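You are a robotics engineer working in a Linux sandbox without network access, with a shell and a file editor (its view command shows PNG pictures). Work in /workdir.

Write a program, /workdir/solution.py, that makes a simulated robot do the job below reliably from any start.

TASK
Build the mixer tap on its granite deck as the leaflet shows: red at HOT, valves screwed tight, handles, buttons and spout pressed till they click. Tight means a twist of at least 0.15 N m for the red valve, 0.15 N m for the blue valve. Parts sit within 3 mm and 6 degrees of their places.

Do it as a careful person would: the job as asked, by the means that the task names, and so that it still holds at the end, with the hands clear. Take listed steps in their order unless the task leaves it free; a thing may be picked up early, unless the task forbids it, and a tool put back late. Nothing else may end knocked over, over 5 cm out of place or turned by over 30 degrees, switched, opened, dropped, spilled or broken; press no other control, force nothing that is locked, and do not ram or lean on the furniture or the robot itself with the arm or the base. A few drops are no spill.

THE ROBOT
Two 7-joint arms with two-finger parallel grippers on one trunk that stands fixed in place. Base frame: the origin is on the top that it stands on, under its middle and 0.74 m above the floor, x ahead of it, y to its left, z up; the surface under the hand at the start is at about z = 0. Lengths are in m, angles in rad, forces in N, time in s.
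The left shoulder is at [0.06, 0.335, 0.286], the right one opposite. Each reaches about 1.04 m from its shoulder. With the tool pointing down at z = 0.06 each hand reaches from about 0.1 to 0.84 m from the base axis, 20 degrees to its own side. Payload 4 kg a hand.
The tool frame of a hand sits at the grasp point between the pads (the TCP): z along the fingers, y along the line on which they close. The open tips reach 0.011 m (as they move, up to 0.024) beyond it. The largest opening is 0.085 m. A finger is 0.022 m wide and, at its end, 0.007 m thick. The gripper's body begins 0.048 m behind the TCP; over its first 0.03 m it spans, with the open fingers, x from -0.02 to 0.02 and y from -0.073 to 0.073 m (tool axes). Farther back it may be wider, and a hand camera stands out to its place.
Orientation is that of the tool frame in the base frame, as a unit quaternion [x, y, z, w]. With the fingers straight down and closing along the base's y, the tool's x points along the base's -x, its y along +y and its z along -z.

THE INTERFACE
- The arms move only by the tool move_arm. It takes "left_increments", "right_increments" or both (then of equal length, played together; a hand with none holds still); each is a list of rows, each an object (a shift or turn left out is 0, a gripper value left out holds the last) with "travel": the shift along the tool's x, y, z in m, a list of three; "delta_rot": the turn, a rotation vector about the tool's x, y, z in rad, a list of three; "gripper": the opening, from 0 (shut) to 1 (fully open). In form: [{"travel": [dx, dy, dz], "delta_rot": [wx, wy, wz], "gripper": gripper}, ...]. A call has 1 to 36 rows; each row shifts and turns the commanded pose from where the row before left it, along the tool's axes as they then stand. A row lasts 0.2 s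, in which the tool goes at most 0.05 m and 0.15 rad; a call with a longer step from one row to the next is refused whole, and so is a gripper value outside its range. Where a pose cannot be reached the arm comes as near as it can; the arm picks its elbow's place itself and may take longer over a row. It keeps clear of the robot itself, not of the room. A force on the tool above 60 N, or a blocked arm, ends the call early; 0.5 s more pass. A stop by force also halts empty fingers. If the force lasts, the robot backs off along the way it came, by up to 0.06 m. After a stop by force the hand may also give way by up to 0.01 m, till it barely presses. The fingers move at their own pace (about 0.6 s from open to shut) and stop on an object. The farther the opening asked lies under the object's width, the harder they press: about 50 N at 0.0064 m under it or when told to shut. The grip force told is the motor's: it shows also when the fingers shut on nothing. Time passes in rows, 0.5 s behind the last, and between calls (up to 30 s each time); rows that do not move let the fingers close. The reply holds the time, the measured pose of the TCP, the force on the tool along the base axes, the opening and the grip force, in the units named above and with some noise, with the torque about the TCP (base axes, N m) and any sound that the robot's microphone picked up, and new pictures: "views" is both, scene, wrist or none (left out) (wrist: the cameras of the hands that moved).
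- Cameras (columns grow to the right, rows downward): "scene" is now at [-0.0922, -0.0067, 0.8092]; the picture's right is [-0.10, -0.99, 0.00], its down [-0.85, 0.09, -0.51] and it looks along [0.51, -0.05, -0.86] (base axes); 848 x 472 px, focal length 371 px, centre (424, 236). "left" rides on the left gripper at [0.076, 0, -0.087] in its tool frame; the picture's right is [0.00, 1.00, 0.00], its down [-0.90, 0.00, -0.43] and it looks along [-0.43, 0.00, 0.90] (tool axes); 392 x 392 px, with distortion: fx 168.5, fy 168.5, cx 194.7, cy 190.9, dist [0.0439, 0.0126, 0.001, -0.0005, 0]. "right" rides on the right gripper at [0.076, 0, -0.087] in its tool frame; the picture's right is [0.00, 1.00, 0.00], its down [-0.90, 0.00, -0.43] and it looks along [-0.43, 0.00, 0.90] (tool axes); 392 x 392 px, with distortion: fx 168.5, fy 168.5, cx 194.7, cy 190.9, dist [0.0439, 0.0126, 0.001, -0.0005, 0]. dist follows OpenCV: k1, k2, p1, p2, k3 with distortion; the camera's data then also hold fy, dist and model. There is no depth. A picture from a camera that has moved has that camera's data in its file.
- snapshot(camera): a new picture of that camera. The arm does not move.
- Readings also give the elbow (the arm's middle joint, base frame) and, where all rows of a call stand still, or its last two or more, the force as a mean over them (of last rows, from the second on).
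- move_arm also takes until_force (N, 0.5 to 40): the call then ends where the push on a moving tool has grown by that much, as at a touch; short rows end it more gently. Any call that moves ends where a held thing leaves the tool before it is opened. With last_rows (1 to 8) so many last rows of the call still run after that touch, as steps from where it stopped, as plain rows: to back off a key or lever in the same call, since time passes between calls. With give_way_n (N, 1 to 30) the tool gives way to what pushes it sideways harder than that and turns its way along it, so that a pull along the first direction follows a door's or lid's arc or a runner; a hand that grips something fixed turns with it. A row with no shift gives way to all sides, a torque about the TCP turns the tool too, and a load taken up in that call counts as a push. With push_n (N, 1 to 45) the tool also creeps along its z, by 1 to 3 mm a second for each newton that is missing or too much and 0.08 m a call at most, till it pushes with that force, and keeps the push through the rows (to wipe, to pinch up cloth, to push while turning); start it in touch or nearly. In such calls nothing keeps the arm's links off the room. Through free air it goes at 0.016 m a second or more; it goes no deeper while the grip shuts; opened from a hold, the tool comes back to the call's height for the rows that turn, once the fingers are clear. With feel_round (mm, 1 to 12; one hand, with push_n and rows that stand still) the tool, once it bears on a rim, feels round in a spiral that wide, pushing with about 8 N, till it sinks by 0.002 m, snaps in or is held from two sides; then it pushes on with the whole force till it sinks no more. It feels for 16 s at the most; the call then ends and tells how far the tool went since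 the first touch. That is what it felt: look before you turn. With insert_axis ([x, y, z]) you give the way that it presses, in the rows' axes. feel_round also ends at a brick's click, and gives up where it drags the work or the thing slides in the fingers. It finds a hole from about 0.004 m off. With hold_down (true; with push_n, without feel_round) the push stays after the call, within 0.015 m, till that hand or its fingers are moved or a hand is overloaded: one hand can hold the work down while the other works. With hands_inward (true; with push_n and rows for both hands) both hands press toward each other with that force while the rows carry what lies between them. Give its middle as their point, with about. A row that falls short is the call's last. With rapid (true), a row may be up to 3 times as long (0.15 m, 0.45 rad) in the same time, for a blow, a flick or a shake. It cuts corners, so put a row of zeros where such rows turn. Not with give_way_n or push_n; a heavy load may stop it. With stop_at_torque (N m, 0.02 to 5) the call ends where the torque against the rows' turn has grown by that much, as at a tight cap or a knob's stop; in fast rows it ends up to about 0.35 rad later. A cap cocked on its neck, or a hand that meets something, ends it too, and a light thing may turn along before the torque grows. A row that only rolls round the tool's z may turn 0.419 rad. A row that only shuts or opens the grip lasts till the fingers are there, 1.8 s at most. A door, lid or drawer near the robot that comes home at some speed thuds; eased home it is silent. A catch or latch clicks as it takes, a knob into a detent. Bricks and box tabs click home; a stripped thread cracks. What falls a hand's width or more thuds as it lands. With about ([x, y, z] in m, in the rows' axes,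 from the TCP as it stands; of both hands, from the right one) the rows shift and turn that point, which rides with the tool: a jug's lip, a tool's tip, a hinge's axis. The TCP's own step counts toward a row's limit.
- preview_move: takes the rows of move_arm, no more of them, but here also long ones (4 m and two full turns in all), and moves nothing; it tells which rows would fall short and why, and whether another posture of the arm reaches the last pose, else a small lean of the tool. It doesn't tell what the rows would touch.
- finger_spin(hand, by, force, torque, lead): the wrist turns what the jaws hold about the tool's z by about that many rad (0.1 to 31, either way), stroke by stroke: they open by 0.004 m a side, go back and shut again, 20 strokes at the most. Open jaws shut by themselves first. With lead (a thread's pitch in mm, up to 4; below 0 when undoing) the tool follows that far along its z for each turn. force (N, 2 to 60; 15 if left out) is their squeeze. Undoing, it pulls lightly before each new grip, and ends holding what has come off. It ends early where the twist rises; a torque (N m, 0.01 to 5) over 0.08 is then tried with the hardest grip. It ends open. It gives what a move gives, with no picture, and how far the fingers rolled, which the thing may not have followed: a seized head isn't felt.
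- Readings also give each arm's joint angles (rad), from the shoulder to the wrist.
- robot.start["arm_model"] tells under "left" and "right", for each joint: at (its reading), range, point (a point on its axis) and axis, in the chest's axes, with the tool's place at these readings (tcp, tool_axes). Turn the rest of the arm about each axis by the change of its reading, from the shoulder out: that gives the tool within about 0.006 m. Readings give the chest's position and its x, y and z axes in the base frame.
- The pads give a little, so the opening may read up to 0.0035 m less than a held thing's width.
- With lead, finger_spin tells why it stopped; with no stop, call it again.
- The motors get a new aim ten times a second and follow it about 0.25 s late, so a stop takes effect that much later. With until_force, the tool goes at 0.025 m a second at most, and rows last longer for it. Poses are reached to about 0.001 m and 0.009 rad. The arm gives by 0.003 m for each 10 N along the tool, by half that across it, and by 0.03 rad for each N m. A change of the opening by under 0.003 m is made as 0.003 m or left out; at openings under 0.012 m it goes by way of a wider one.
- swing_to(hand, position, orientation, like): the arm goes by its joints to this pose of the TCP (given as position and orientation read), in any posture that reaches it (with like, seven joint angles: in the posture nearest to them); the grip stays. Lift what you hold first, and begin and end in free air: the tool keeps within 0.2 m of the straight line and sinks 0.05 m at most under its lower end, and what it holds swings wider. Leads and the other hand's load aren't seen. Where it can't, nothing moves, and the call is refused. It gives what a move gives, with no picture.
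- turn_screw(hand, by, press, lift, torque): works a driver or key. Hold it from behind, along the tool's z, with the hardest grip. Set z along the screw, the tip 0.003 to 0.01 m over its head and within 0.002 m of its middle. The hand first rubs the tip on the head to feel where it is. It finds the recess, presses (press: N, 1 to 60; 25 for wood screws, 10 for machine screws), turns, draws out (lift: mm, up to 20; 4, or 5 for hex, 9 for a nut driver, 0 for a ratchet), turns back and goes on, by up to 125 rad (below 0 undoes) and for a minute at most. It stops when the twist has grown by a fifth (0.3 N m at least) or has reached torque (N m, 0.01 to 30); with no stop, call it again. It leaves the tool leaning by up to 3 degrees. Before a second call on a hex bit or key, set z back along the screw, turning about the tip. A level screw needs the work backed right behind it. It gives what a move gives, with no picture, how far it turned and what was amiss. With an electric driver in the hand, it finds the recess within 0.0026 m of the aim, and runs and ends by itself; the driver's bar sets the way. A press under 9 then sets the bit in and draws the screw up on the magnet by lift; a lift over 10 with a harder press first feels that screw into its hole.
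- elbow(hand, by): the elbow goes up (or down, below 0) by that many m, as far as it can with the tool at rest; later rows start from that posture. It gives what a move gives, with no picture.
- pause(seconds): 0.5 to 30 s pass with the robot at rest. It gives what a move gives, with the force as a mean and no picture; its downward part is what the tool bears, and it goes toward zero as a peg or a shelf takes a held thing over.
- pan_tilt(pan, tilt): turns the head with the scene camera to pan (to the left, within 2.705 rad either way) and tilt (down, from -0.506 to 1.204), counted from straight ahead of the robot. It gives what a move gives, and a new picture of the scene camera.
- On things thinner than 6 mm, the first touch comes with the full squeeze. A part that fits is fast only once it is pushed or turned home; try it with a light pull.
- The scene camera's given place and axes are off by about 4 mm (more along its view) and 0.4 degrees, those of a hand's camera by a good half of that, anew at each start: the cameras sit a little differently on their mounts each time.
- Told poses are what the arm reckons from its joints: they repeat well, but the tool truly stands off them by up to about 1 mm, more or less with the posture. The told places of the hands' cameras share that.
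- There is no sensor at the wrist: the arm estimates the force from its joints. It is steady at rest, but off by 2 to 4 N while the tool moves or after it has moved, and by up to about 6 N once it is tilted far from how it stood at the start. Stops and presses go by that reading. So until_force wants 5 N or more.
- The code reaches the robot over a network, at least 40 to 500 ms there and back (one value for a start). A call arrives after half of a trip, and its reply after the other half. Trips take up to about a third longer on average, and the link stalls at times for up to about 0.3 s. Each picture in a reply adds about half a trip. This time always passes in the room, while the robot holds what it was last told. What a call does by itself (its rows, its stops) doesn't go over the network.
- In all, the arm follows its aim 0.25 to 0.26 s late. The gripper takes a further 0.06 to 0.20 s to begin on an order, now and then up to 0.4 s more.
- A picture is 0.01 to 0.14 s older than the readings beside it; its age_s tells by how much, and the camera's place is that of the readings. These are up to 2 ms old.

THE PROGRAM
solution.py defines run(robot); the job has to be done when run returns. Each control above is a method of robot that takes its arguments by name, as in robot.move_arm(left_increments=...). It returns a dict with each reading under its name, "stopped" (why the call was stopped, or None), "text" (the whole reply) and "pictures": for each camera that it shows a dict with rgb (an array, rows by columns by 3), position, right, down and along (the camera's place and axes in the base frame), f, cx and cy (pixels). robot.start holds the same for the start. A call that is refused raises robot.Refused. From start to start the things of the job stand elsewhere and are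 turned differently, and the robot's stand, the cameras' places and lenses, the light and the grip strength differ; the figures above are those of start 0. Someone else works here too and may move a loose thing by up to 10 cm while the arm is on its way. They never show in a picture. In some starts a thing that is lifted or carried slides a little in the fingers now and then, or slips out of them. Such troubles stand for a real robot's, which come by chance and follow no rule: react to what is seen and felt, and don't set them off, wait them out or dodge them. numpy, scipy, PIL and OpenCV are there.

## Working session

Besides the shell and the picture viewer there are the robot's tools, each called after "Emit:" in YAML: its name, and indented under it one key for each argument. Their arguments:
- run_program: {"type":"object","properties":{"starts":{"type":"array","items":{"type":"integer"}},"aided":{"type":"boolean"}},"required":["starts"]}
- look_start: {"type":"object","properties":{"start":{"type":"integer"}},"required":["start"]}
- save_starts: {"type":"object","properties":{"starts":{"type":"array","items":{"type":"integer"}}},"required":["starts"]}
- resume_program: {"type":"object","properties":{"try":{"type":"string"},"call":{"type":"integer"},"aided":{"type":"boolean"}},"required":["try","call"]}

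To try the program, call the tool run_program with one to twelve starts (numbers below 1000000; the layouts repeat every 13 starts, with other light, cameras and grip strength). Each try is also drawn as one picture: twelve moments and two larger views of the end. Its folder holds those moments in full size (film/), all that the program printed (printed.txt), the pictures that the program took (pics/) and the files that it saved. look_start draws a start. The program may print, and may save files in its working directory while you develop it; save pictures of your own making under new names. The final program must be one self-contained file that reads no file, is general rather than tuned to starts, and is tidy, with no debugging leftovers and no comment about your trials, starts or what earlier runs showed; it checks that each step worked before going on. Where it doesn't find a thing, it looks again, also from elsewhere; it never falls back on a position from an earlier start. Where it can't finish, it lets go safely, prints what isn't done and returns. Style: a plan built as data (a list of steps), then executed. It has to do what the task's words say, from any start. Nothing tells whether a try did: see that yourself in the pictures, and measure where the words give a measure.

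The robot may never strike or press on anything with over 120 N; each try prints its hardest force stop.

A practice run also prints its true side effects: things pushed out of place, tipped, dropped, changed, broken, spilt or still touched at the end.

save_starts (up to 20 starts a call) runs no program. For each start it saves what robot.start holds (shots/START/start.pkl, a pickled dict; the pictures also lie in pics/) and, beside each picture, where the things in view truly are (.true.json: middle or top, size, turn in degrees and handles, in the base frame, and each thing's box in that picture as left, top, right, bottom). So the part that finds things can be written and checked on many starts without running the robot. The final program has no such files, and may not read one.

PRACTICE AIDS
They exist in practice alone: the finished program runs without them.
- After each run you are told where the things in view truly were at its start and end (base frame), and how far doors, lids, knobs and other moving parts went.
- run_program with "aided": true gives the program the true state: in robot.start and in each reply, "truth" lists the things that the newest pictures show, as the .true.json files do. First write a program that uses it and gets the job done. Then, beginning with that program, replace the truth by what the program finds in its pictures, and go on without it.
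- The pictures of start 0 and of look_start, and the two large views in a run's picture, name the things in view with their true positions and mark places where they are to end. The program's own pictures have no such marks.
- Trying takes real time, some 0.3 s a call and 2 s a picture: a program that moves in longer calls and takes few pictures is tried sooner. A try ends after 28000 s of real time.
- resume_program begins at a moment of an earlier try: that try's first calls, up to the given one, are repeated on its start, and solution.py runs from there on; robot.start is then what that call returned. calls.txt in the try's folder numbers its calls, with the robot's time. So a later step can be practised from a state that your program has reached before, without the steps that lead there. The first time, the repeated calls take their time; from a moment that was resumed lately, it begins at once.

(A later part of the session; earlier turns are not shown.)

Emit:
run_program:
  starts: [127,129,130,131,132,133]

```text
start 127: the program ran to its end; ended at 1052 s after 476 calls; force stops 0; side effects: none; picture: runs/054_start127/film.png
truly, at the start (base frame, m): granite tap deck middle [0.475, 0.042, 0.062], turned 93.0 degrees; cover plate middle [0.505, -0.333, 0.022], turned 176.0 degrees; flat rosette middle [0.626, -0.211, 0.014], turned 86.0 degrees; bell shroud middle [0.614, 0.273, 0.024], turned 89.0 degrees; spline sleeve middle [0.616, 0.341, 0.017], turned 89.0 degrees; flat rosette middle [0.551, -0.205, 0.014], turned 86.0 degrees; bell shroud middle [0.544, 0.274, 0.024], turned 89.0 degrees; spline sleeve middle [0.556, 0.342, 0.017], turned 89.0 degrees; tall spout collar middle [0.469, -0.21, 0.024], turned 86.0 degrees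; spout bush middle [0.396, -0.239, 0.014], turned 86.0 degrees; red valve middle [0.549, -0.271, 0.04], turned 86.0 degrees; cross handle middle [0.469, 0.284, 0.026], turned 89.0 degrees; red button middle [0.558, 0.407, 0.018], turned 89.0 degrees; blue valve middle [0.619, -0.276, 0.04], turned 86.0 degrees; cross handle middle [0.39, 0.286, 0.026], turned 89.0 degrees; blue button middle [0.615, 0.406, 0.018], turned 89.0 degrees
truly, at the end (base frame, m): granite tap deck middle [0.475, 0.042, 0.062], turned 93.0 degrees; cover plate middle [0.476, 0.042, 0.078], turned -87.0 degrees; flat rosette middle [0.48, -0.048, 0.088], turned 178.0 degrees; bell shroud middle [0.48, -0.048, 0.108], turned 1.0 degrees; flat rosette middle [0.471, 0.132, 0.088], turned 178.0 degrees; bell shroud middle [0.472, 0.132, 0.108], turned 1.0 degrees; tall spout collar middle [0.475, 0.042, 0.098], turned 58.0 degrees; spout bush middle [0.476, 0.041, 0.118], turned 28.0 degrees; cross handle middle [0.479, -0.048, 0.14], turned 93.0 degrees; red button middle [0.479, -0.048, 0.159], turned 1.0 degrees; cross handle middle [0.471, 0.132, 0.14], turned 92.0 degrees; blue button middle [0.471, 0.132, 0.159], turned 2.0 degrees; swan neck spout middle [0.517, 0.043, 0.184], turned 92.0 degrees; handle board middle [0.501, 0.346, 0.016], turned 89.0 degrees
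Setback at cover plate (middle): the fingers did not close on it as they should.
The tap is built.

start 129: the program ran to its end; ended at 905 s after 448 calls; force stops 0; side effects: none; picture: runs/054_start129/film.png
truly, at the start (base frame, m): granite tap deck middle [0.427, -0.119, 0.062], turned 126.0 degrees; cover plate middle [0.721, -0.336, 0.022], turned -131.0 degrees; flat rosette middle [0.696, -0.165, 0.014], turned 139.0 degrees; bell shroud middle [0.373, 0.136, 0.024], turned 135.0 degrees; spline sleeve middle [0.325, 0.184, 0.017], turned 135.0 degrees; flat rosette middle [0.647, -0.221, 0.014], turned 139.0 degrees; bell shroud middle [0.323, 0.087, 0.024], turned 135.0 degrees; spline sleeve middle [0.282, 0.142, 0.017], turned 135.0 degrees; tall spout collar middle [0.601, -0.29, 0.024], turned 139.0 degrees; spout bush middle [0.581, -0.366, 0.014], turned 139.0 degrees; red valve middle [0.698, -0.263, 0.04], turned 139.0 degrees; cross handle middle [0.264, 0.04, 0.026], turned 135.0 degrees; red button middle [0.237, 0.189, 0.018], turned 135.0 degrees; blue valve middle [0.744, -0.21, 0.04], turned 139.0 degrees; cross handle middle [0.207, -0.016, 0.026], turned 135.0 degrees; blue button middle [0.277, 0.229, 0.018], turned 135.0 degrees
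truly, at the end (base frame, m): granite tap deck middle [0.427, -0.119, 0.062], turned 126.0 degrees; cover plate middle [0.427, -0.12, 0.078], turned 126.0 degrees; flat rosette middle [0.482, -0.192, 0.088], turned 97.0 degrees; bell shroud middle [0.48, -0.192, 0.108], turned 67.0 degrees; flat rosette middle [0.373, -0.046, 0.088], turned -143.0 degrees; bell shroud middle [0.374, -0.047, 0.108], turned -173.0 degrees; tall spout collar middle [0.427, -0.119, 0.098], turned 98.0 degrees; spout bush middle [0.427, -0.119, 0.118], turned 128.0 degrees; cross handle middle [0.481, -0.191, 0.14], turned 37.0 degrees; red button middle [0.481, -0.191, 0.159], turned 35.0 degrees; cross handle middle [0.374, -0.046, 0.14], turned 127.0 degrees; blue button middle [0.374, -0.046, 0.159], turned 155.0 degrees; swan neck spout middle [0.461, -0.094, 0.184], turned 126.0 degrees; mixer tap leaflet middle [0.327, -0.353, 0.133], turned 136.0 degrees
The tap is built.

start 130: the program ran to its end; ended at 958 s after 450 calls; force stops 0; side effects: none; picture: runs/054_start130/film.png
truly, at the start (base frame, m): granite tap deck middle [0.437, -0.135, 0.062], turned 124.0 degrees; cover plate middle [0.725, -0.352, 0.022], turned -139.0 degrees; flat rosette middle [0.723, -0.18, 0.014], turned 131.0 degrees; bell shroud middle [0.368, 0.144, 0.024], turned 133.0 degrees; spline sleeve middle [0.322, 0.193, 0.017], turned 133.0 degrees; flat rosette middle [0.667, -0.229, 0.014], turned 131.0 degrees; bell shroud middle [0.317, 0.096, 0.024], turned 133.0 degrees; spline sleeve middle [0.278, 0.152, 0.017], turned 133.0 degrees; tall spout collar middle [0.612, -0.291, 0.024], turned 131.0 degrees; spout bush middle [0.582, -0.363, 0.014], turned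 131.0 degrees; red valve middle [0.712, -0.277, 0.04], turned 131.0 degrees; cross handle middle [0.257, 0.05, 0.026], turned 133.0 degrees; red button middle [0.234, 0.199, 0.018], turned 133.0 degrees; blue valve middle [0.765, -0.231, 0.04], turned 131.0 degrees; cross handle middle [0.199, -0.005, 0.026], turned 133.0 degrees; blue button middle [0.275, 0.239, 0.018], turned 133.0 degrees
truly, at the end (base frame, m): granite tap deck middle [0.437, -0.135, 0.062], turned 124.0 degrees; cover plate middle [0.438, -0.135, 0.078], turned 124.0 degrees; flat rosette middle [0.488, -0.209, 0.088], turned 94.0 degrees; bell shroud middle [0.488, -0.21, 0.108], turned 34.0 degrees; flat rosette middle [0.387, -0.06, 0.088], turned -147.0 degrees; bell shroud middle [0.386, -0.06, 0.108], turned 155.0 degrees; tall spout collar middle [0.437, -0.134, 0.098], turned 100.0 degrees; spout bush middle [0.437, -0.134, 0.118], turned 123.0 degrees; cross handle middle [0.488, -0.209, 0.14], turned 35.0 degrees; red button middle [0.488, -0.209, 0.159], turned 36.0 degrees; cross handle middle [0.386, -0.061, 0.14], turned 125.0 degrees; blue button middle [0.386, -0.061, 0.159], turned 156.0 degrees; swan neck spout middle [0.472, -0.111, 0.184], turned 124.0 degrees; mixer tap leaflet middle [0.335, -0.362, 0.133], turned 133.0 degrees
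Setback at collar (middle): it is not where it was.
The tap is built.

start 131: the program ran to its end; ended at 915 s after 419 calls; force stops 0; side effects: none; picture: runs/054_start131/film.png
truly, at the start (base frame, m): granite tap deck middle [0.441, -0.174, 0.062], turned 134.0 degrees; cover plate middle [0.712, -0.401, 0.022], turned -126.0 degrees; flat rosette middle [0.673, -0.233, 0.014], turned 144.0 degrees; bell shroud middle [0.374, 0.062, 0.024], turned 133.0 degrees; spline sleeve middle [0.327, 0.112, 0.017], turned 133.0 degrees; flat rosette middle [0.628, -0.294, 0.014], turned 144.0 degrees; bell shroud middle [0.323, 0.014, 0.024], turned 133.0 degrees; spline sleeve middle [0.283, 0.071, 0.017], turned 133.0 degrees; tall spout collar middle [0.589, -0.366, 0.024], turned 144.0 degrees; spout bush middle [0.575, -0.443, 0.014], turned 144.0 degrees; red valve middle [0.683, -0.33, 0.04], turned 144.0 degrees; cross handle middle [0.263, -0.032, 0.026], turned 133.0 degrees; red button middle [0.239, 0.118, 0.018], turned 133.0 degrees; blue valve middle [0.725, -0.274, 0.04], turned 144.0 degrees; cross handle middle [0.205, -0.087, 0.026], turned 133.0 degrees; blue button middle [0.28, 0.157, 0.018], turned 133.0 degrees
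truly, at the end (base frame, m): granite tap deck middle [0.441, -0.174, 0.062], turned 134.0 degrees; cover plate middle [0.441, -0.174, 0.078], turned 134.0 degrees; flat rosette middle [0.504, -0.239, 0.088], turned 74.0 degrees; bell shroud middle [0.504, -0.239, 0.108], turned 44.0 degrees; flat rosette middle [0.378, -0.11, 0.088], turned 134.0 degrees; bell shroud middle [0.379, -0.109, 0.108], turned 43.0 degrees; tall spout collar middle [0.441, -0.174, 0.098], turned 104.0 degrees; spout bush middle [0.441, -0.174, 0.118], turned 104.0 degrees; cross handle middle [0.504, -0.239, 0.14], turned 44.0 degrees; red button middle [0.504, -0.239, 0.159], turned 12.0 degrees; cross handle middle [0.378, -0.109, 0.14], turned 44.0 degrees; blue button middle [0.378, -0.109, 0.159], turned 43.0 degrees; swan neck spout middle [0.471, -0.144, 0.184], turned 134.0 degrees; mixer tap leaflet middle [0.318, -0.465, 0.133], turned 136.0 degrees
The tap is built.

start 132: the program ran to its end; ended at 1154 s after 534 calls; force stops 0; side effects: none; picture: runs/054_start132/film.png
truly, at the start (base frame, m): granite tap deck middle [0.459, 0.005, 0.062], turned 69.0 degrees; cover plate middle [0.445, -0.397, 0.022], turned 173.0 degrees; flat rosette middle [0.572, -0.28, 0.014], turned 83.0 degrees; bell shroud middle [0.565, 0.217, 0.024], turned 90.0 degrees; spline sleeve middle [0.565, 0.285, 0.017], turned 90.0 degrees; flat rosette middle [0.498, -0.271, 0.014], turned 83.0 degrees; bell shroud middle [0.495, 0.217, 0.024], turned 90.0 degrees; spline sleeve middle [0.505, 0.285, 0.017], turned 90.0 degrees; tall spout collar middle [0.415, -0.272, 0.024], turned 83.0 degrees; spout bush middle [0.341, -0.298, 0.014], turned 83.0 degrees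; red valve middle [0.493, -0.337, 0.04], turned 83.0 degrees; cross handle middle [0.42, 0.225, 0.026], turned 90.0 degrees; red button middle [0.505, 0.35, 0.018], turned 90.0 degrees; blue valve middle [0.562, -0.346, 0.04], turned 83.0 degrees; cross handle middle [0.34, 0.225, 0.026], turned 90.0 degrees; blue button middle [0.562, 0.35, 0.018], turned 90.0 degrees
truly, at the end (base frame, m): granite tap deck middle [0.464, -0.005, 0.062], turned 66.0 degrees; cover plate middle [0.464, -0.004, 0.078], turned -114.0 degrees; flat rosette middle [0.428, -0.087, 0.088], turned 132.0 degrees; bell shroud middle [0.428, -0.087, 0.108], turned -24.0 degrees; flat rosette middle [0.501, 0.078, 0.088], turned 127.0 degrees; bell shroud middle [0.5, 0.078, 0.108], turned -23.0 degrees; tall spout collar middle [0.464, -0.005, 0.098], turned 127.0 degrees; spout bush middle [0.465, -0.005, 0.118], turned 126.0 degrees; cross handle middle [0.428, -0.087, 0.14], turned 66.0 degrees; red button middle [0.428, -0.087, 0.159], turned -23.0 degrees; cross handle middle [0.501, 0.078, 0.14], turned 85.0 degrees; blue button middle [0.5, 0.078, 0.159], turned 7.0 degrees; swan neck spout middle [0.503, -0.022, 0.184], turned 66.0 degrees; valve board middle [0.453, -0.332, 0.012], turned 83.0 degrees
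Setback at spout (middle): it is not in its place.
The tap is built.

start 133: the program ran to its end; ended at 945 s after 420 calls; force stops 0; side effects: none; picture: runs/054_start133/film.png
truly, at the start (base frame, m): granite tap deck middle [0.454, -0.142, 0.062], turned 125.0 degrees; cover plate middle [0.74, -0.372, 0.022], turned -138.0 degrees; flat rosette middle [0.737, -0.2, 0.014], turned 132.0 degrees; bell shroud middle [0.395, 0.12, 0.024], turned 131.0 degrees; spline sleeve middle [0.35, 0.171, 0.017], turned 131.0 degrees; flat rosette middle [0.681, -0.25, 0.014], turned 132.0 degrees; bell shroud middle [0.342, 0.074, 0.024], turned 131.0 degrees; spline sleeve middle [0.305, 0.131, 0.017], turned 131.0 degrees; tall spout collar middle [0.627, -0.312, 0.024], turned 132.0 degrees; spout bush middle [0.598, -0.385, 0.014], turned 132.0 degrees; red valve middle [0.727, -0.297, 0.04], turned 132.0 degrees; cross handle middle [0.28, 0.03, 0.026], turned 131.0 degrees; red button middle [0.262, 0.18, 0.018], turned 131.0 degrees; blue valve middle [0.779, -0.251, 0.04], turned 132.0 degrees; cross handle middle [0.22, -0.023, 0.026], turned 131.0 degrees; blue button middle [0.305, 0.218, 0.018], turned 131.0 degrees
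truly, at the end (base frame, m): granite tap deck middle [0.454, -0.142, 0.062], turned 125.0 degrees; cover plate middle [0.454, -0.142, 0.078], turned 125.0 degrees; flat rosette middle [0.505, -0.215, 0.088], turned 94.0 degrees; bell shroud middle [0.506, -0.216, 0.108], turned 64.0 degrees; flat rosette middle [0.402, -0.068, 0.088], turned -146.0 degrees; bell shroud middle [0.402, -0.068, 0.108], turned -176.0 degrees; tall spout collar middle [0.454, -0.142, 0.098], turned 95.0 degrees; spout bush middle [0.453, -0.142, 0.118], turned 125.0 degrees; cross handle middle [0.505, -0.216, 0.14], turned 35.0 degrees; red button middle [0.505, -0.216, 0.159], turned 34.0 degrees; cross handle middle [0.402, -0.068, 0.14], turned 125.0 degrees; blue button middle [0.402, -0.068, 0.159], turned 153.0 degrees; swan neck spout middle [0.488, -0.118, 0.184], turned 125.0 degrees; mixer tap leaflet middle [0.286, -0.278, 0.133], turned 138.0 degrees
The tap is built.
```

View /workdir/runs/054_start132/film.png

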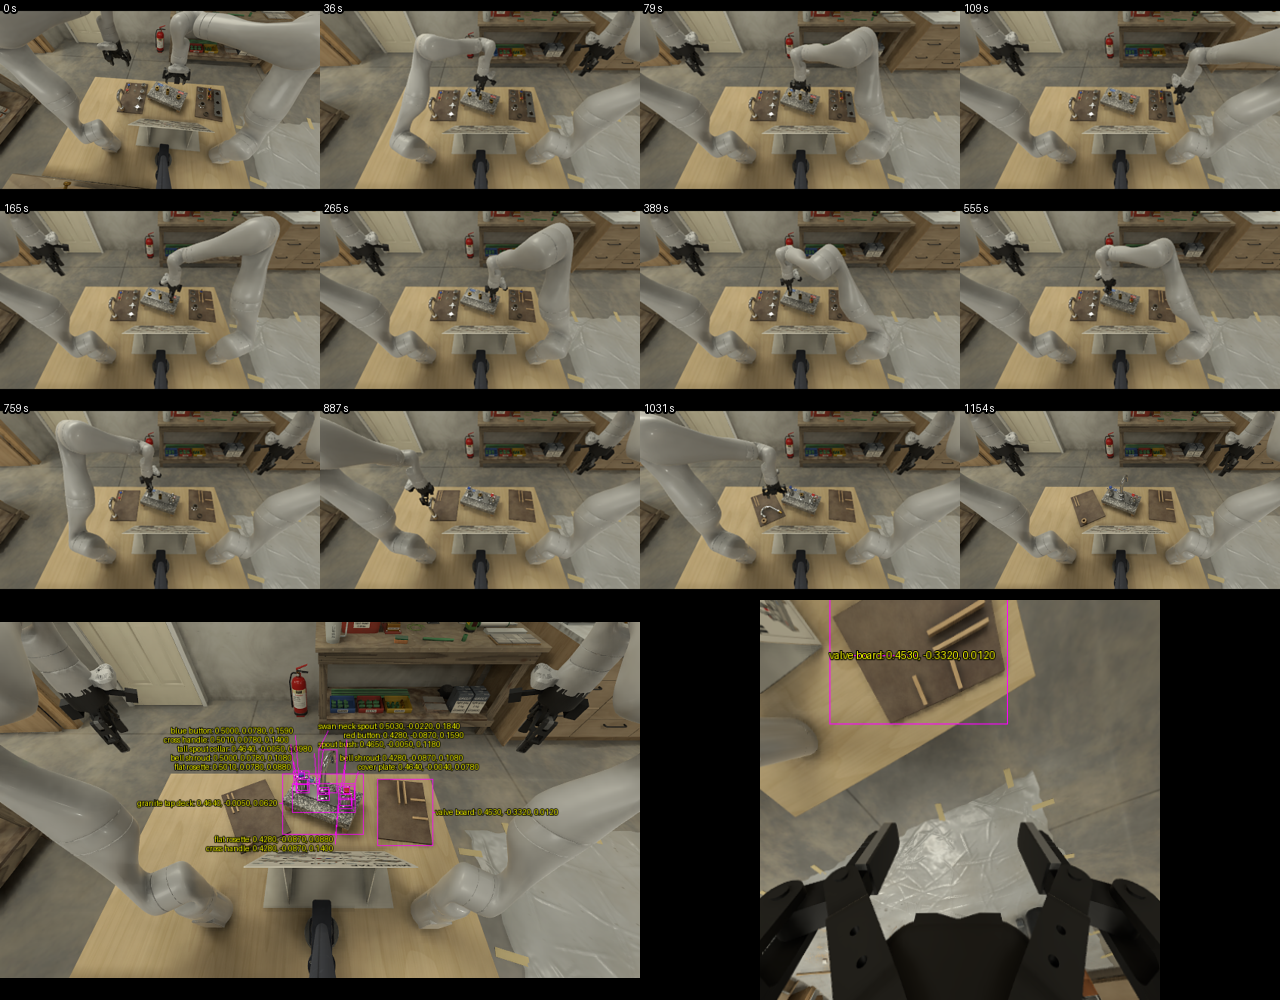

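```bash
cd /workdir && cat runs/054_start132/printed.txt && tail -n 150 runs/054_start132/calls.txt | cut -c1-170 && ls runs/054_start132 runs/054_start132/film
```

```text
Setback at spout (middle): it is not in its place.
The tap is built.
385 836.7 s move_arm
386 838.6 s move_arm
387 840.1 s move_arm
388 841.0 s move_arm
389 841.9 s move_arm
390 842.3 s preview_move
391 842.5 s preview_move
392 846.4 s move_arm
393 848.0 s move_arm
394 849.4 s move_arm
395 850.3 s move_arm
396 852.1 s move_arm
397 853.2 s move_arm
398 856.9 s move_arm
399 858.2 s move_arm
400 859.0 s move_arm
401 860.5 s move_arm
402 862.2 s move_arm
403 863.6 s move_arm
404 865.2 s move_arm
405 866.2 s move_arm
406 867.1 s move_arm
407 868.8 s move_arm
408 870.3 s move_arm
409 871.2 s move_arm
410 872.0 s move_arm
411 874.0 s move_arm
412 878.3 s swing_to
413 878.6 s preview_move
414 878.8 s preview_move
415 881.3 s move_arm
416 881.6 s preview_move
417 887.3 s move_arm
418 890.7 s move_arm
419 894.5 s move_arm
420 895.4 s move_arm
421 896.5 s move_arm
422 897.6 s move_arm
423 902.0 s move_arm
424 903.6 s move_arm
425 904.9 s move_arm
426 905.8 s move_arm
427 907.1 s move_arm
428 909.2 s move_arm
429 911.0 s move_arm
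430 917.5 s move_arm
431 918.8 s move_arm
432 920.9 s move_arm
433 922.5 s move_arm
434 923.9 s move_arm
435 926.6 s move_arm
436 926.8 s preview_move
437 930.7 s move_arm
438 931.0 s preview_move
439 932.7 s move_arm
440 932.9 s preview_move
441 934.4 s move_arm
442 946.9 s preview_move
443 948.9 s move_arm
444 949.2 s preview_move
445 952.1 s move_arm
446 952.4 s preview_move
447 955.2 s move_arm
448 955.6 s preview_move
449 958.4 s move_arm
450 967.5 s move_arm
451 978.6 s swing_to
452 979.8 s pan_tilt
453 983.4 s preview_move
454 986.5 s move_arm
455 989.2 s move_arm
456 990.2 s move_arm
457 991.3 s move_arm
458 992.5 s move_arm
459 997.0 s move_arm
460 999.6 s move_arm
461 1000.8 s move_arm
462 1001.6 s move_arm
463 1002.9 s move_arm
464 1005.0 s move_arm
465 1005.3 s preview_move
466 1010.8 s move_arm
467 1011.0 s preview_move
468 1012.7 s move_arm
469 1012.9 s preview_move
470 1014.4 s move_arm
471 1022.7 s preview_move
472 1024.8 s move_arm
473 1025.0 s preview_move
474 1027.9 s move_arm
475 1028.2 s preview_move
476 1031.4 s move_arm
477 1031.7 s preview_move
478 1034.6 s move_arm
479 1042.8 s move_arm
480 1053.9 s swing_to
481 1055.0 s pan_tilt
482 1058.3 s preview_move
483 1062.5 s move_arm
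484 1065.2 s move_arm
485 1066.1 s move_arm
486 1067.2 s move_arm
487 1068.3 s move_arm
488 1074.2 s move_arm
489 1075.9 s move_arm
490 1076.8 s move_arm
491 1078.1 s move_arm
492 1079.0 s move_arm
493 1080.1 s move_arm
494 1080.9 s move_arm
495 1081.8 s move_arm
496 1083.2 s move_arm
497 1084.0 s move_arm
498 1084.9 s move_arm
499 1086.1 s move_arm
500 1087.1 s move_arm
501 1088.2 s move_arm
502 1090.3 s move_arm
503 1091.6 s move_arm
504 1093.5 s move_arm
505 1094.8 s move_arm
506 1096.9 s move_arm
507 1097.3 s preview_move
508 1097.5 s preview_move
509 1100.1 s move_arm
510 1100.4 s preview_move
511 1105.3 s move_arm
512 1107.9 s move_arm
513 1111.5 s move_arm
514 1112.4 s move_arm
515 1113.7 s move_arm
516 1114.7 s move_arm
517 1117.8 s move_arm
518 1121.1 s move_arm
519 1121.2 s preview_move
520 1124.7 s move_arm
521 1126.2 s move_arm
522 1127.3 s move_arm
523 1131.0 s swing_to
524 1132.9 s move_arm
525 1134.2 s move_arm
526 1135.1 s move_arm
527 1137.4 s move_arm
528 1140.1 s move_arm
529 1141.2 s move_arm
530 1142.1 s move_arm
531 1143.3 s move_arm
532 1145.4 s move_arm
533 1146.8 s move_arm
534 1153.4 s swing_to
runs/054_start132:
calls.txt
film
film.png
pics
printed.txt
solution.py

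runs/054_start132/film:
00_0s.png
01_36s.png
02_79s.png
03_109s.png
04_165s.png
05_265s.png
06_389s.png
07_555s.png
08_759s.png
09_887s.png
10_1031s.png
11_1154s.png
```

```bash
cd /workdir && ls runs/054_start132/pics | grep png | tail -n 50 | tr '\n' ' '; grep -n "def fit_spout" -A75 solution.py | head -n 160; grep -n "spout" solution.py | head -n 80
```

```text
376_left.png 383_left.png 386_left.png 387_left.png 392_left.png 397_left.png 400_left.png 401_left.png 406_left.png 412_left.png 417_right.png 418_right.png 423_right.png 428_right.png 439_right.png 440_right.png 445_right.png 450_right.png 462_left.png 464_left.png 466_left.png 471_left.png 472_left.png 476_left.png 485_left.png 487_left.png 489_left.png 492_left.png 494_left.png 496_left.png 498_left.png 501_scene.png 513_left.png 515_left.png 517_left.png 519_left.png 521_left.png 523_left.png 525_left.png 528_left.png 531_scene.png 540_left.png 556_left.png 559_left.png 561_left.png 562_left.png 568_left.png 571_right.png 575_left.png 583_left.png 599:def spout():
605:    return Kind("spout", bulk, 0.012, [], 2 * TUBE_RADIUS, 0.095, (0.024, 0.029), Tube(line, TUBE_RADIUS), 1,
609:PLATE, HANDLE, SPOUT = plate(), handle(), spout()
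637:def spout_near(views, frame):
638:    """The pose that fits the views best among those close to that of a standing spout."""
646:    """Whether all views show chrome at the flange of a spout on each foot. This tells its stem from its outlet."""
651:def spout_guesses(views, area, half):
652:    """Tries the spout's outline, turned all ways, wherever in the area its flange may be."""
663:        frame = fit_edges(views, spout_near(views, upright(foot, yaw)), SPOUT.edges, SPOUT_SPREAD).frame
674:    """The foot of a spout that hangs at about `frame`, from a side view of its brass spigot; None if not seen."""
689:            guesses += spout_guesses(views, plane, half) if kind is SPOUT else ring_guesses(views, plane, half, kind)
886:    """Places over an area at which the views agree on a piece of brass like the spout's spigot."""
903:def find_fallen_spout(views, spot):
904:    """The spout however it rests near a spot: its stem is tried all round its spigot, and its arch round the stem."""
1302:               key=lambda sway: norm(sway * (1, 2, 0)))  # how far the spout's foot may have swung in the fingers
1357:    """The spout's frame in the tool frame once it has swung and slid in the fingers, so that its foot is at `foot`."""
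1628:        part = find_fallen_spout(views, spot) if kind is SPOUT else find_resting(views, spot, kind, taken)
1734:            part.frame, spread = spout_near(views, part.frame), SPOUT_SPREAD
1777:        """Costs and frames for setting down a part that is turned like `landed`. The spout needs its socket."""
1953:        """Show the spout to the other hand's camera, which sees how it hangs in the fingers."""
2010:        """Feel for the way in. The plate and the spout would swing in the fingers if they rubbed, so they dab."""
```

```bash
cd /workdir && python3 - <<'E'
from PIL import Image, ImageDraw
names="439_right 440_right 445_right 450_right 462_left 464_left 466_left 471_left 472_left 476_left 485_left 487_left 489_left 492_left 494_left 496_left 498_left 513_left 515_left 517_left".split()
W=320
im=Image.new('RGB',(W*5,W*4))
for i,n in enumerate(names):
    p=Image.open(f'runs/054_start132/pics/{n}.png').convert('RGB').resize((W,W))
    ImageDraw.Draw(p).text((3,3),n,fill='yellow')
    im.paste(p,((i%5)*W,(i//5)*W))
im.save('/tmp/m132.png')
E
sed -n 1900,2211p solution.py
```

```text
    def make_room(self, part):
        """Move away what stands nearest to a part that no hand can get at, and look for that part anew."""
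        self.lose(part, part.frame)
        self.mistaken.append(part.middle)
        others = [(norm(other.middle - part.middle), other) for other in self.loose if other.kind not in (PLATE, SPOUT)]
        for apart, other in cheapest(others, 1):
            if apart < 0.07:
                self.loose.append(part)
                self.turn_up(other)
                self.lose(part, part.frame)

    def next_part(self, kind):
        """A part of a kind that is ready to be taken. All missing parts are found first, as they may be in the way."""
        for _ in range(6):
            for missing in sorted(self.missing(), key=lambda kind: -kind.height):
                self.recover(missing)
            part = max((part for part in self.loose if part.kind is kind),
                       key=lambda part: (not self.ready(part), carry(inverse(self.deck), part.middle)[0]))
            if self.ready(part) and not self.cramped(part):
                return part
            self.turn_up(part)
        raise Setback("it does not stay upright")

    def fetch(self, step):
        """Take a part for a step in hand. Tells how it is to be turned in its place."""
        for hand in self.hands:
            if step.kind is SPOUT and not hand.calibrated:
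                self.use(hand)
        try:
            part = self.next_part(step.kind)
            grasp, frame = self.choose(part, self.transfers(part, step))
        except Crowded as crowded:
            self.make_room(crowded.part)
            raise
        turn = yaw_of(inverse(self.deck) @ frame)
        if not self.inspect(part, grasp):
            self.lose(part, part.frame)
            self.mistaken.append(part.middle)
            raise Setback("it is not where it was")
        self.take(part, grasp)
        return turn

    # ---- Fitting

    def height(self):
        """That of the held part's foot over the granite."""
        return (self.hand.tool @ self.load.held)[2, 3] - self.deck[2, 3]

    def other_hand(self):
        return next(hand for hand in self.hands if hand is not self.hand)

    def watch_spigot(self, step):
        """Show the spout to the other hand's camera, which sees how it hangs in the fingers."""
        hand, other, load = self.hand, self.other_hand(), self.load
        shown = hand.in_reach(step.frame(self.deck, 0.16) @ inverse(load.held))
        self.approach(shown)
        for lean, aside in itertools.product((1.25, 1.05, 0.85), (0.45, 0.3, 0.15, 0.6, 0)):
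            yaw = other.sign * (np.pi / 2 - aside)
            watching = self.deck @ tool_down(0.13 * heading(yaw) + 0.115 * UP, yaw) @ pose(turn=(0, lean, 0))
            way = [other.in_reach(shifted(watching @ pose((0, 0, -0.05)), 0.1 * UP)), watching]
            if other.reaches(watching) and other.can_follow(way):
                break
        else:
            return
        view = other.look(*way, width=FULL_WIDTH)
        other.move(way[0])
        other.park()
        deck, frame = register(view, self.deck, self.speckle), hand.tool @ load.held
        foot = find_spigot(view if deck is None else view.moved(self.deck @ inverse(deck)), frame)
        if foot is not None:
            load.held = swung(load.held, carry(inverse(frame), foot) * (1, 0, 1))

    def hover(self, step, turn):
        """Bring the held part over its place, with the deck in sight. Tells whether it is still held."""
        hand, confirmed = self.hand, False
        for _ in range(4):
            self.approach(self.holding_at(step, step.entry + HOVER, turn), still=1, views="wrist")
            if not self.holds():
                return False
            moved = 0 if confirmed else self.sight_deck(hand.view())
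            if moved is None:
                self.seek_deck()
                confirmed = True
            elif moved < 0.004:
                return True
        raise Setback("the deck is not where it is looked for")

    def holding_at(self, step, height, turn):
        return step.frame(self.deck, height, turn) @ inverse(self.load.held)

    def lower(self, step, turn):
        """Lower the held part on its place until it touches. Tells whether it has gone in."""
        self.hand.steer(self.holding_at(step, step.entry + 0.002, turn), step=0.005)
        self.hand.steer(self.holding_at(step, step.entry + 0.001, turn))
        if step.kind is not PLATE or self.jiggle(step, turn):
            self.hand.steer(self.holding_at(step, step.seat - 0.004, turn), step=0.004, until_force=6)
        return self.height() < step.caught

    def jiggle(self, step, turn):
        """Twist the plate to and fro as it comes down on the outer sockets. Tells whether it got that far."""
        self.hand.steer(self.holding_at(step, OUTER_RIM + 0.003, turn), step=0.004, until_force=6)
        if self.height() > OUTER_RIM + 0.008:
            return False
        off = self.hand.aim[:3, 3] - self.hand.tool[:3, 3]
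        way = [shifted(self.holding_at(step, OUTER_RIM + 0.002 - 0.0002 * row, turn + 0.02 * np.sin(row * np.pi / 3)),
                       off + 0.0005 * heading(0.45 * row)) for row in range(1, 37)]
        return self.hand.move(*way)

    def feel_in(self, step, turn):
        """Feel for the way in. The plate and the spout would swing in the fingers if they rubbed, so they dab."""
        if step.kind not in (PLATE, SPOUT):
            self.hand.push(10, 3, feel_round=5)
            return self.height() < step.caught
        held = self.load.held
        if step.kind is PLATE:
            guesses = [held @ pose(slip) for slip in SLIPS]
        else:
            guesses = [swung(held, (x, y, z) if abs(held[1, 1]) > 0.7 else (y, x, z)) for x, y, z in SWAYS]
        for guess in guesses:
            self.load.held = guess
            if self.lower(step, turn):
                return True
        self.load.held = held
        return False

    def insert(self, step, turn):
        """Bring the held part into its place. Tells whether it stayed in the fingers on the way."""
        for _ in range(3):
            if step.kind is SPOUT and self.ready(self.load.part) and self.hover(step, turn):
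                self.watch_spigot(step)
            if not self.hover(step, turn):
                return False
            if self.lower(step, turn) or self.feel_in(step, turn):
                return self.holds()
            self.hand.rise(step.entry + HOVER - self.height())
        raise Setback("it does not go into its place")

    def press(self, step, force, along=0.0):
        """Press on a part in its place with the fingertips. Tells how far over its seat it then stands."""
        hand, kind = self.hand, step.kind
        opening, level = kind.shoulder
        turn = self.facing
        lean = -0.5 * np.cos(turn) if kind is SPOUT else 0

        def tips_at(height):
            tips = carry(step.frame(self.deck, height + level + 0.01 * abs(lean)), (0, along, 0))
            return leaning(tips, yaw_of(self.deck) + turn, lean, opening)

        near = tips_at(step.caught + 0.004 + 0.15 * abs(along))
        back = near @ pose((0, 0, -max(kind.height - level, step.entry - step.caught - level, 0) - HOVER))
        self.approach(back, width=opening + 0.03 * (kind is SPOUT))
        hand.move(near, step=0.005, until_force=12)
        hand.grip(opening)
        hand.steer(tips_at(step.seat - 0.004), step=0.003, until_force=6)
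        hand.bear(force)
        proud = (hand.tool - tips_at(step.seat))[2, 3]
        hand.move(near, width=opening + 0.03 * (kind is SPOUT))
        hand.move(back, step=0.015)
        self.proud = proud if proud > -0.0055 or "snap" in hand.heard else None
        if self.proud is None:
            raise Setback("it is not in its place")
        return proud

    def seen_in_place(self, step):
        view = self.hand.view()
        self.sight_deck(view)
        spread = (0.0005, 0.0005, 0.002, 0, 0, 0.05 if step.kind.marks else 0)
        fit = fit_edges([view.whole()], step.frame(self.deck, step.seat + step.proud), step.kind.edges, spread)
        return fit.support > 0.22

    def rests_beside(self, step):
        """Whether a fallen sleeve rests on its shroud beside the stem, where it would feel as high as in its place."""
        hand = self.hand
        part = step.kind is SLEEVE and self.study(SLEEVE, step.frame(self.deck, step.seat)[:3, 3])
        self.use(hand)
        if part:
            self.loose.append(part)
        return bool(part)

    def place(self, step):
        """Bring a part to its place and leave it there."""
        turn = self.fetch(step)
        hand, hand.heard = self.hand, ""
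        arrived = self.insert(step, turn)
        self.facing = yaw_of(hand.tool) - yaw_of(self.deck)
        if not arrived:
            fell = hand.width < 0.003
            self.put_back()
            if fell and self.seen_in_place(step) and not self.rests_beside(step):
                return self.press(step, 8)
            raise Setback("it slipped out of the fingers")
        for force in step.forces:
            if self.height() < step.seat - 0.008:
                raise Setback("it meets nothing where its seat should be")
            if "snap" not in hand.heard:
                hand.bear(force)
        proud = self.height() - step.seat
        self.let_go(0)
        self.proud = proud
        if not self.seen_in_place(step) or step.finish in ("lay", "bed"):
            self.press(step, 8)

    def lay(self, step):
        for force in (14, 20, 26):
            if self.proud > 0.002:
                self.press(step, force)
        if self.proud > 0.002:
            raise Setback("it does not lie down")

    def bed(self, step):
        """See that the plate lies right down at both ends. Where it has wedged aslant, level it and lower it anew."""
        if self.proud < 0.002:
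            return
        hot, cold = (self.press(step, 12, SOCKETS[end]) for end in ("hot", "cold"))
        self.proud = max(hot, cold)
        if self.proud < 0.002:
            return
        slope = (cold - hot) / (2 * SOCKETS["cold"])
        part = Part(PLATE, step.frame(self.deck, (hot + cold) / 2) @ pose(turn=(slope, 0, 0)))
        grasp, _ = self.choose(part, self.transfers(part, step))
        self.approach(shifted(part.frame @ grasp, 0.05 * UP), width=PLATE.width + ROOMY)
        self.close_on(part, grasp)
        self.hand.steer(self.holding_at(step, self.proud, 0), step=0.002, until_force=20)
        if self.jiggle(step, 0):
            self.hand.steer(self.holding_at(step, -0.004, 0), step=0.004, until_force=6)
        self.facing = yaw_of(self.hand.tool) - yaw_of(self.deck)
        self.let_go(0)
        if self.press(step, 8) > 0.002:
            raise Setback("it does not lie down")

    def click(self, step):
        for force in (34, 40, 50):
            if "snap" not in self.hand.heard:
                self.press(step, force)
        if "snap" not in self.hand.heard:
            raise Setback("it does not click")

    def screw(self, step):
        kind = step.kind
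        opening, above = kind.width + ROOMY, kind.height - kind.tips + HOVER

        def stroke_start(hand, turned):
            height = max(step.seat + step.proud - THREAD_PITCH * turned / (2 * np.pi), step.seat)
            tcp = step.frame(self.deck, height + kind.tips + tip_depth(kind.width))[:3, 3]
            return tool_down(tcp, hand.bearing(tcp) + STROKE / 2)

        self.use(min(self.hands, key=lambda hand: (not hand.reaches(stroke_start(hand, 0)), hand is not self.hand)))
        hand, turned = self.hand, 0.0
        over = hand.in_reach(shifted(stroke_start(hand, 0), above * UP))
        self.approach(over, width=opening)
        for _ in range(12):
            start = stroke_start(hand, turned)
            hand.move(*self.route(start, self.around(step)), step=0.015)
            hand.steer(start)
            reply = hand.control("finger_spin", by=STROKE, force=15, torque=TIGHT, lead=THREAD_PITCH * 1000)
            turned += reply["fingers rolled"]
            hand.grip(opening)
            if reply["stopped"]:
                break
        hand.rise(above)
        self.facing = hand.bearing(hand.tool[:3, 3]) - yaw_of(self.deck)
        if "torque" not in (reply["stopped"] or ""):
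            self.press(step, 8)
            raise Setback("it does not come tight")
        if turned * THREAD_PITCH / (2 * np.pi) < step.proud - 0.001 and self.press(step, 8) > 0.002:
            raise Setback("it is tight before it is home")

    # ---- Seeing it through

    def persist(self, aim, action, *arguments):
        """Try an action until it works, each time with empty hands."""
        for _ in range(TRIES):
            try:
                if self.load:
                    self.put_back()
                return action(*arguments)
            except (Setback, self.robot.Refused, *NOTHING_SEEN) as setback:
                print(f"Setback at {aim}: {setback}.")
        raise Stuck(f"{aim}, after {TRIES} tries")

    def fit(self, step):
        """Place a part and finish it. One that has lodged over its place in an earlier try is taken off again first."""
        if self.proud is not None and step.kind not in (PLATE, SPOUT) and self.press(step, 8) > step.proud + 0.0025:
            self.turn_up(Part(step.kind, step.frame(self.deck, step.seat + self.proud)), 2 * ROOMY)
            self.proud = None
        if self.proud is None:
            self.place(step)
        getattr(self, step.finish)(step)

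    def carry_out(self, step):
        self.mistaken, self.thwarted, self.proud = [], [], None
        self.persist(step, self.fit, step)
        self.done.append(step)

    def withdraw(self):
        with suppress(Stuck):
            self.persist("taking the hands away", self.use, None)


def run(robot):
    job = Job(robot)
    try:
        job.persist("finding the deck and the parts", job.prepare)
        for step in PLAN:
            job.carry_out(step)
        print("The tap is built.")
    except Stuck as trouble:
        print(f"Stopped at {trouble}.")
        print("Not done:", ", ".join(str(step) for step in PLAN if step not in job.done))
    finally:
        job.withdraw()
```

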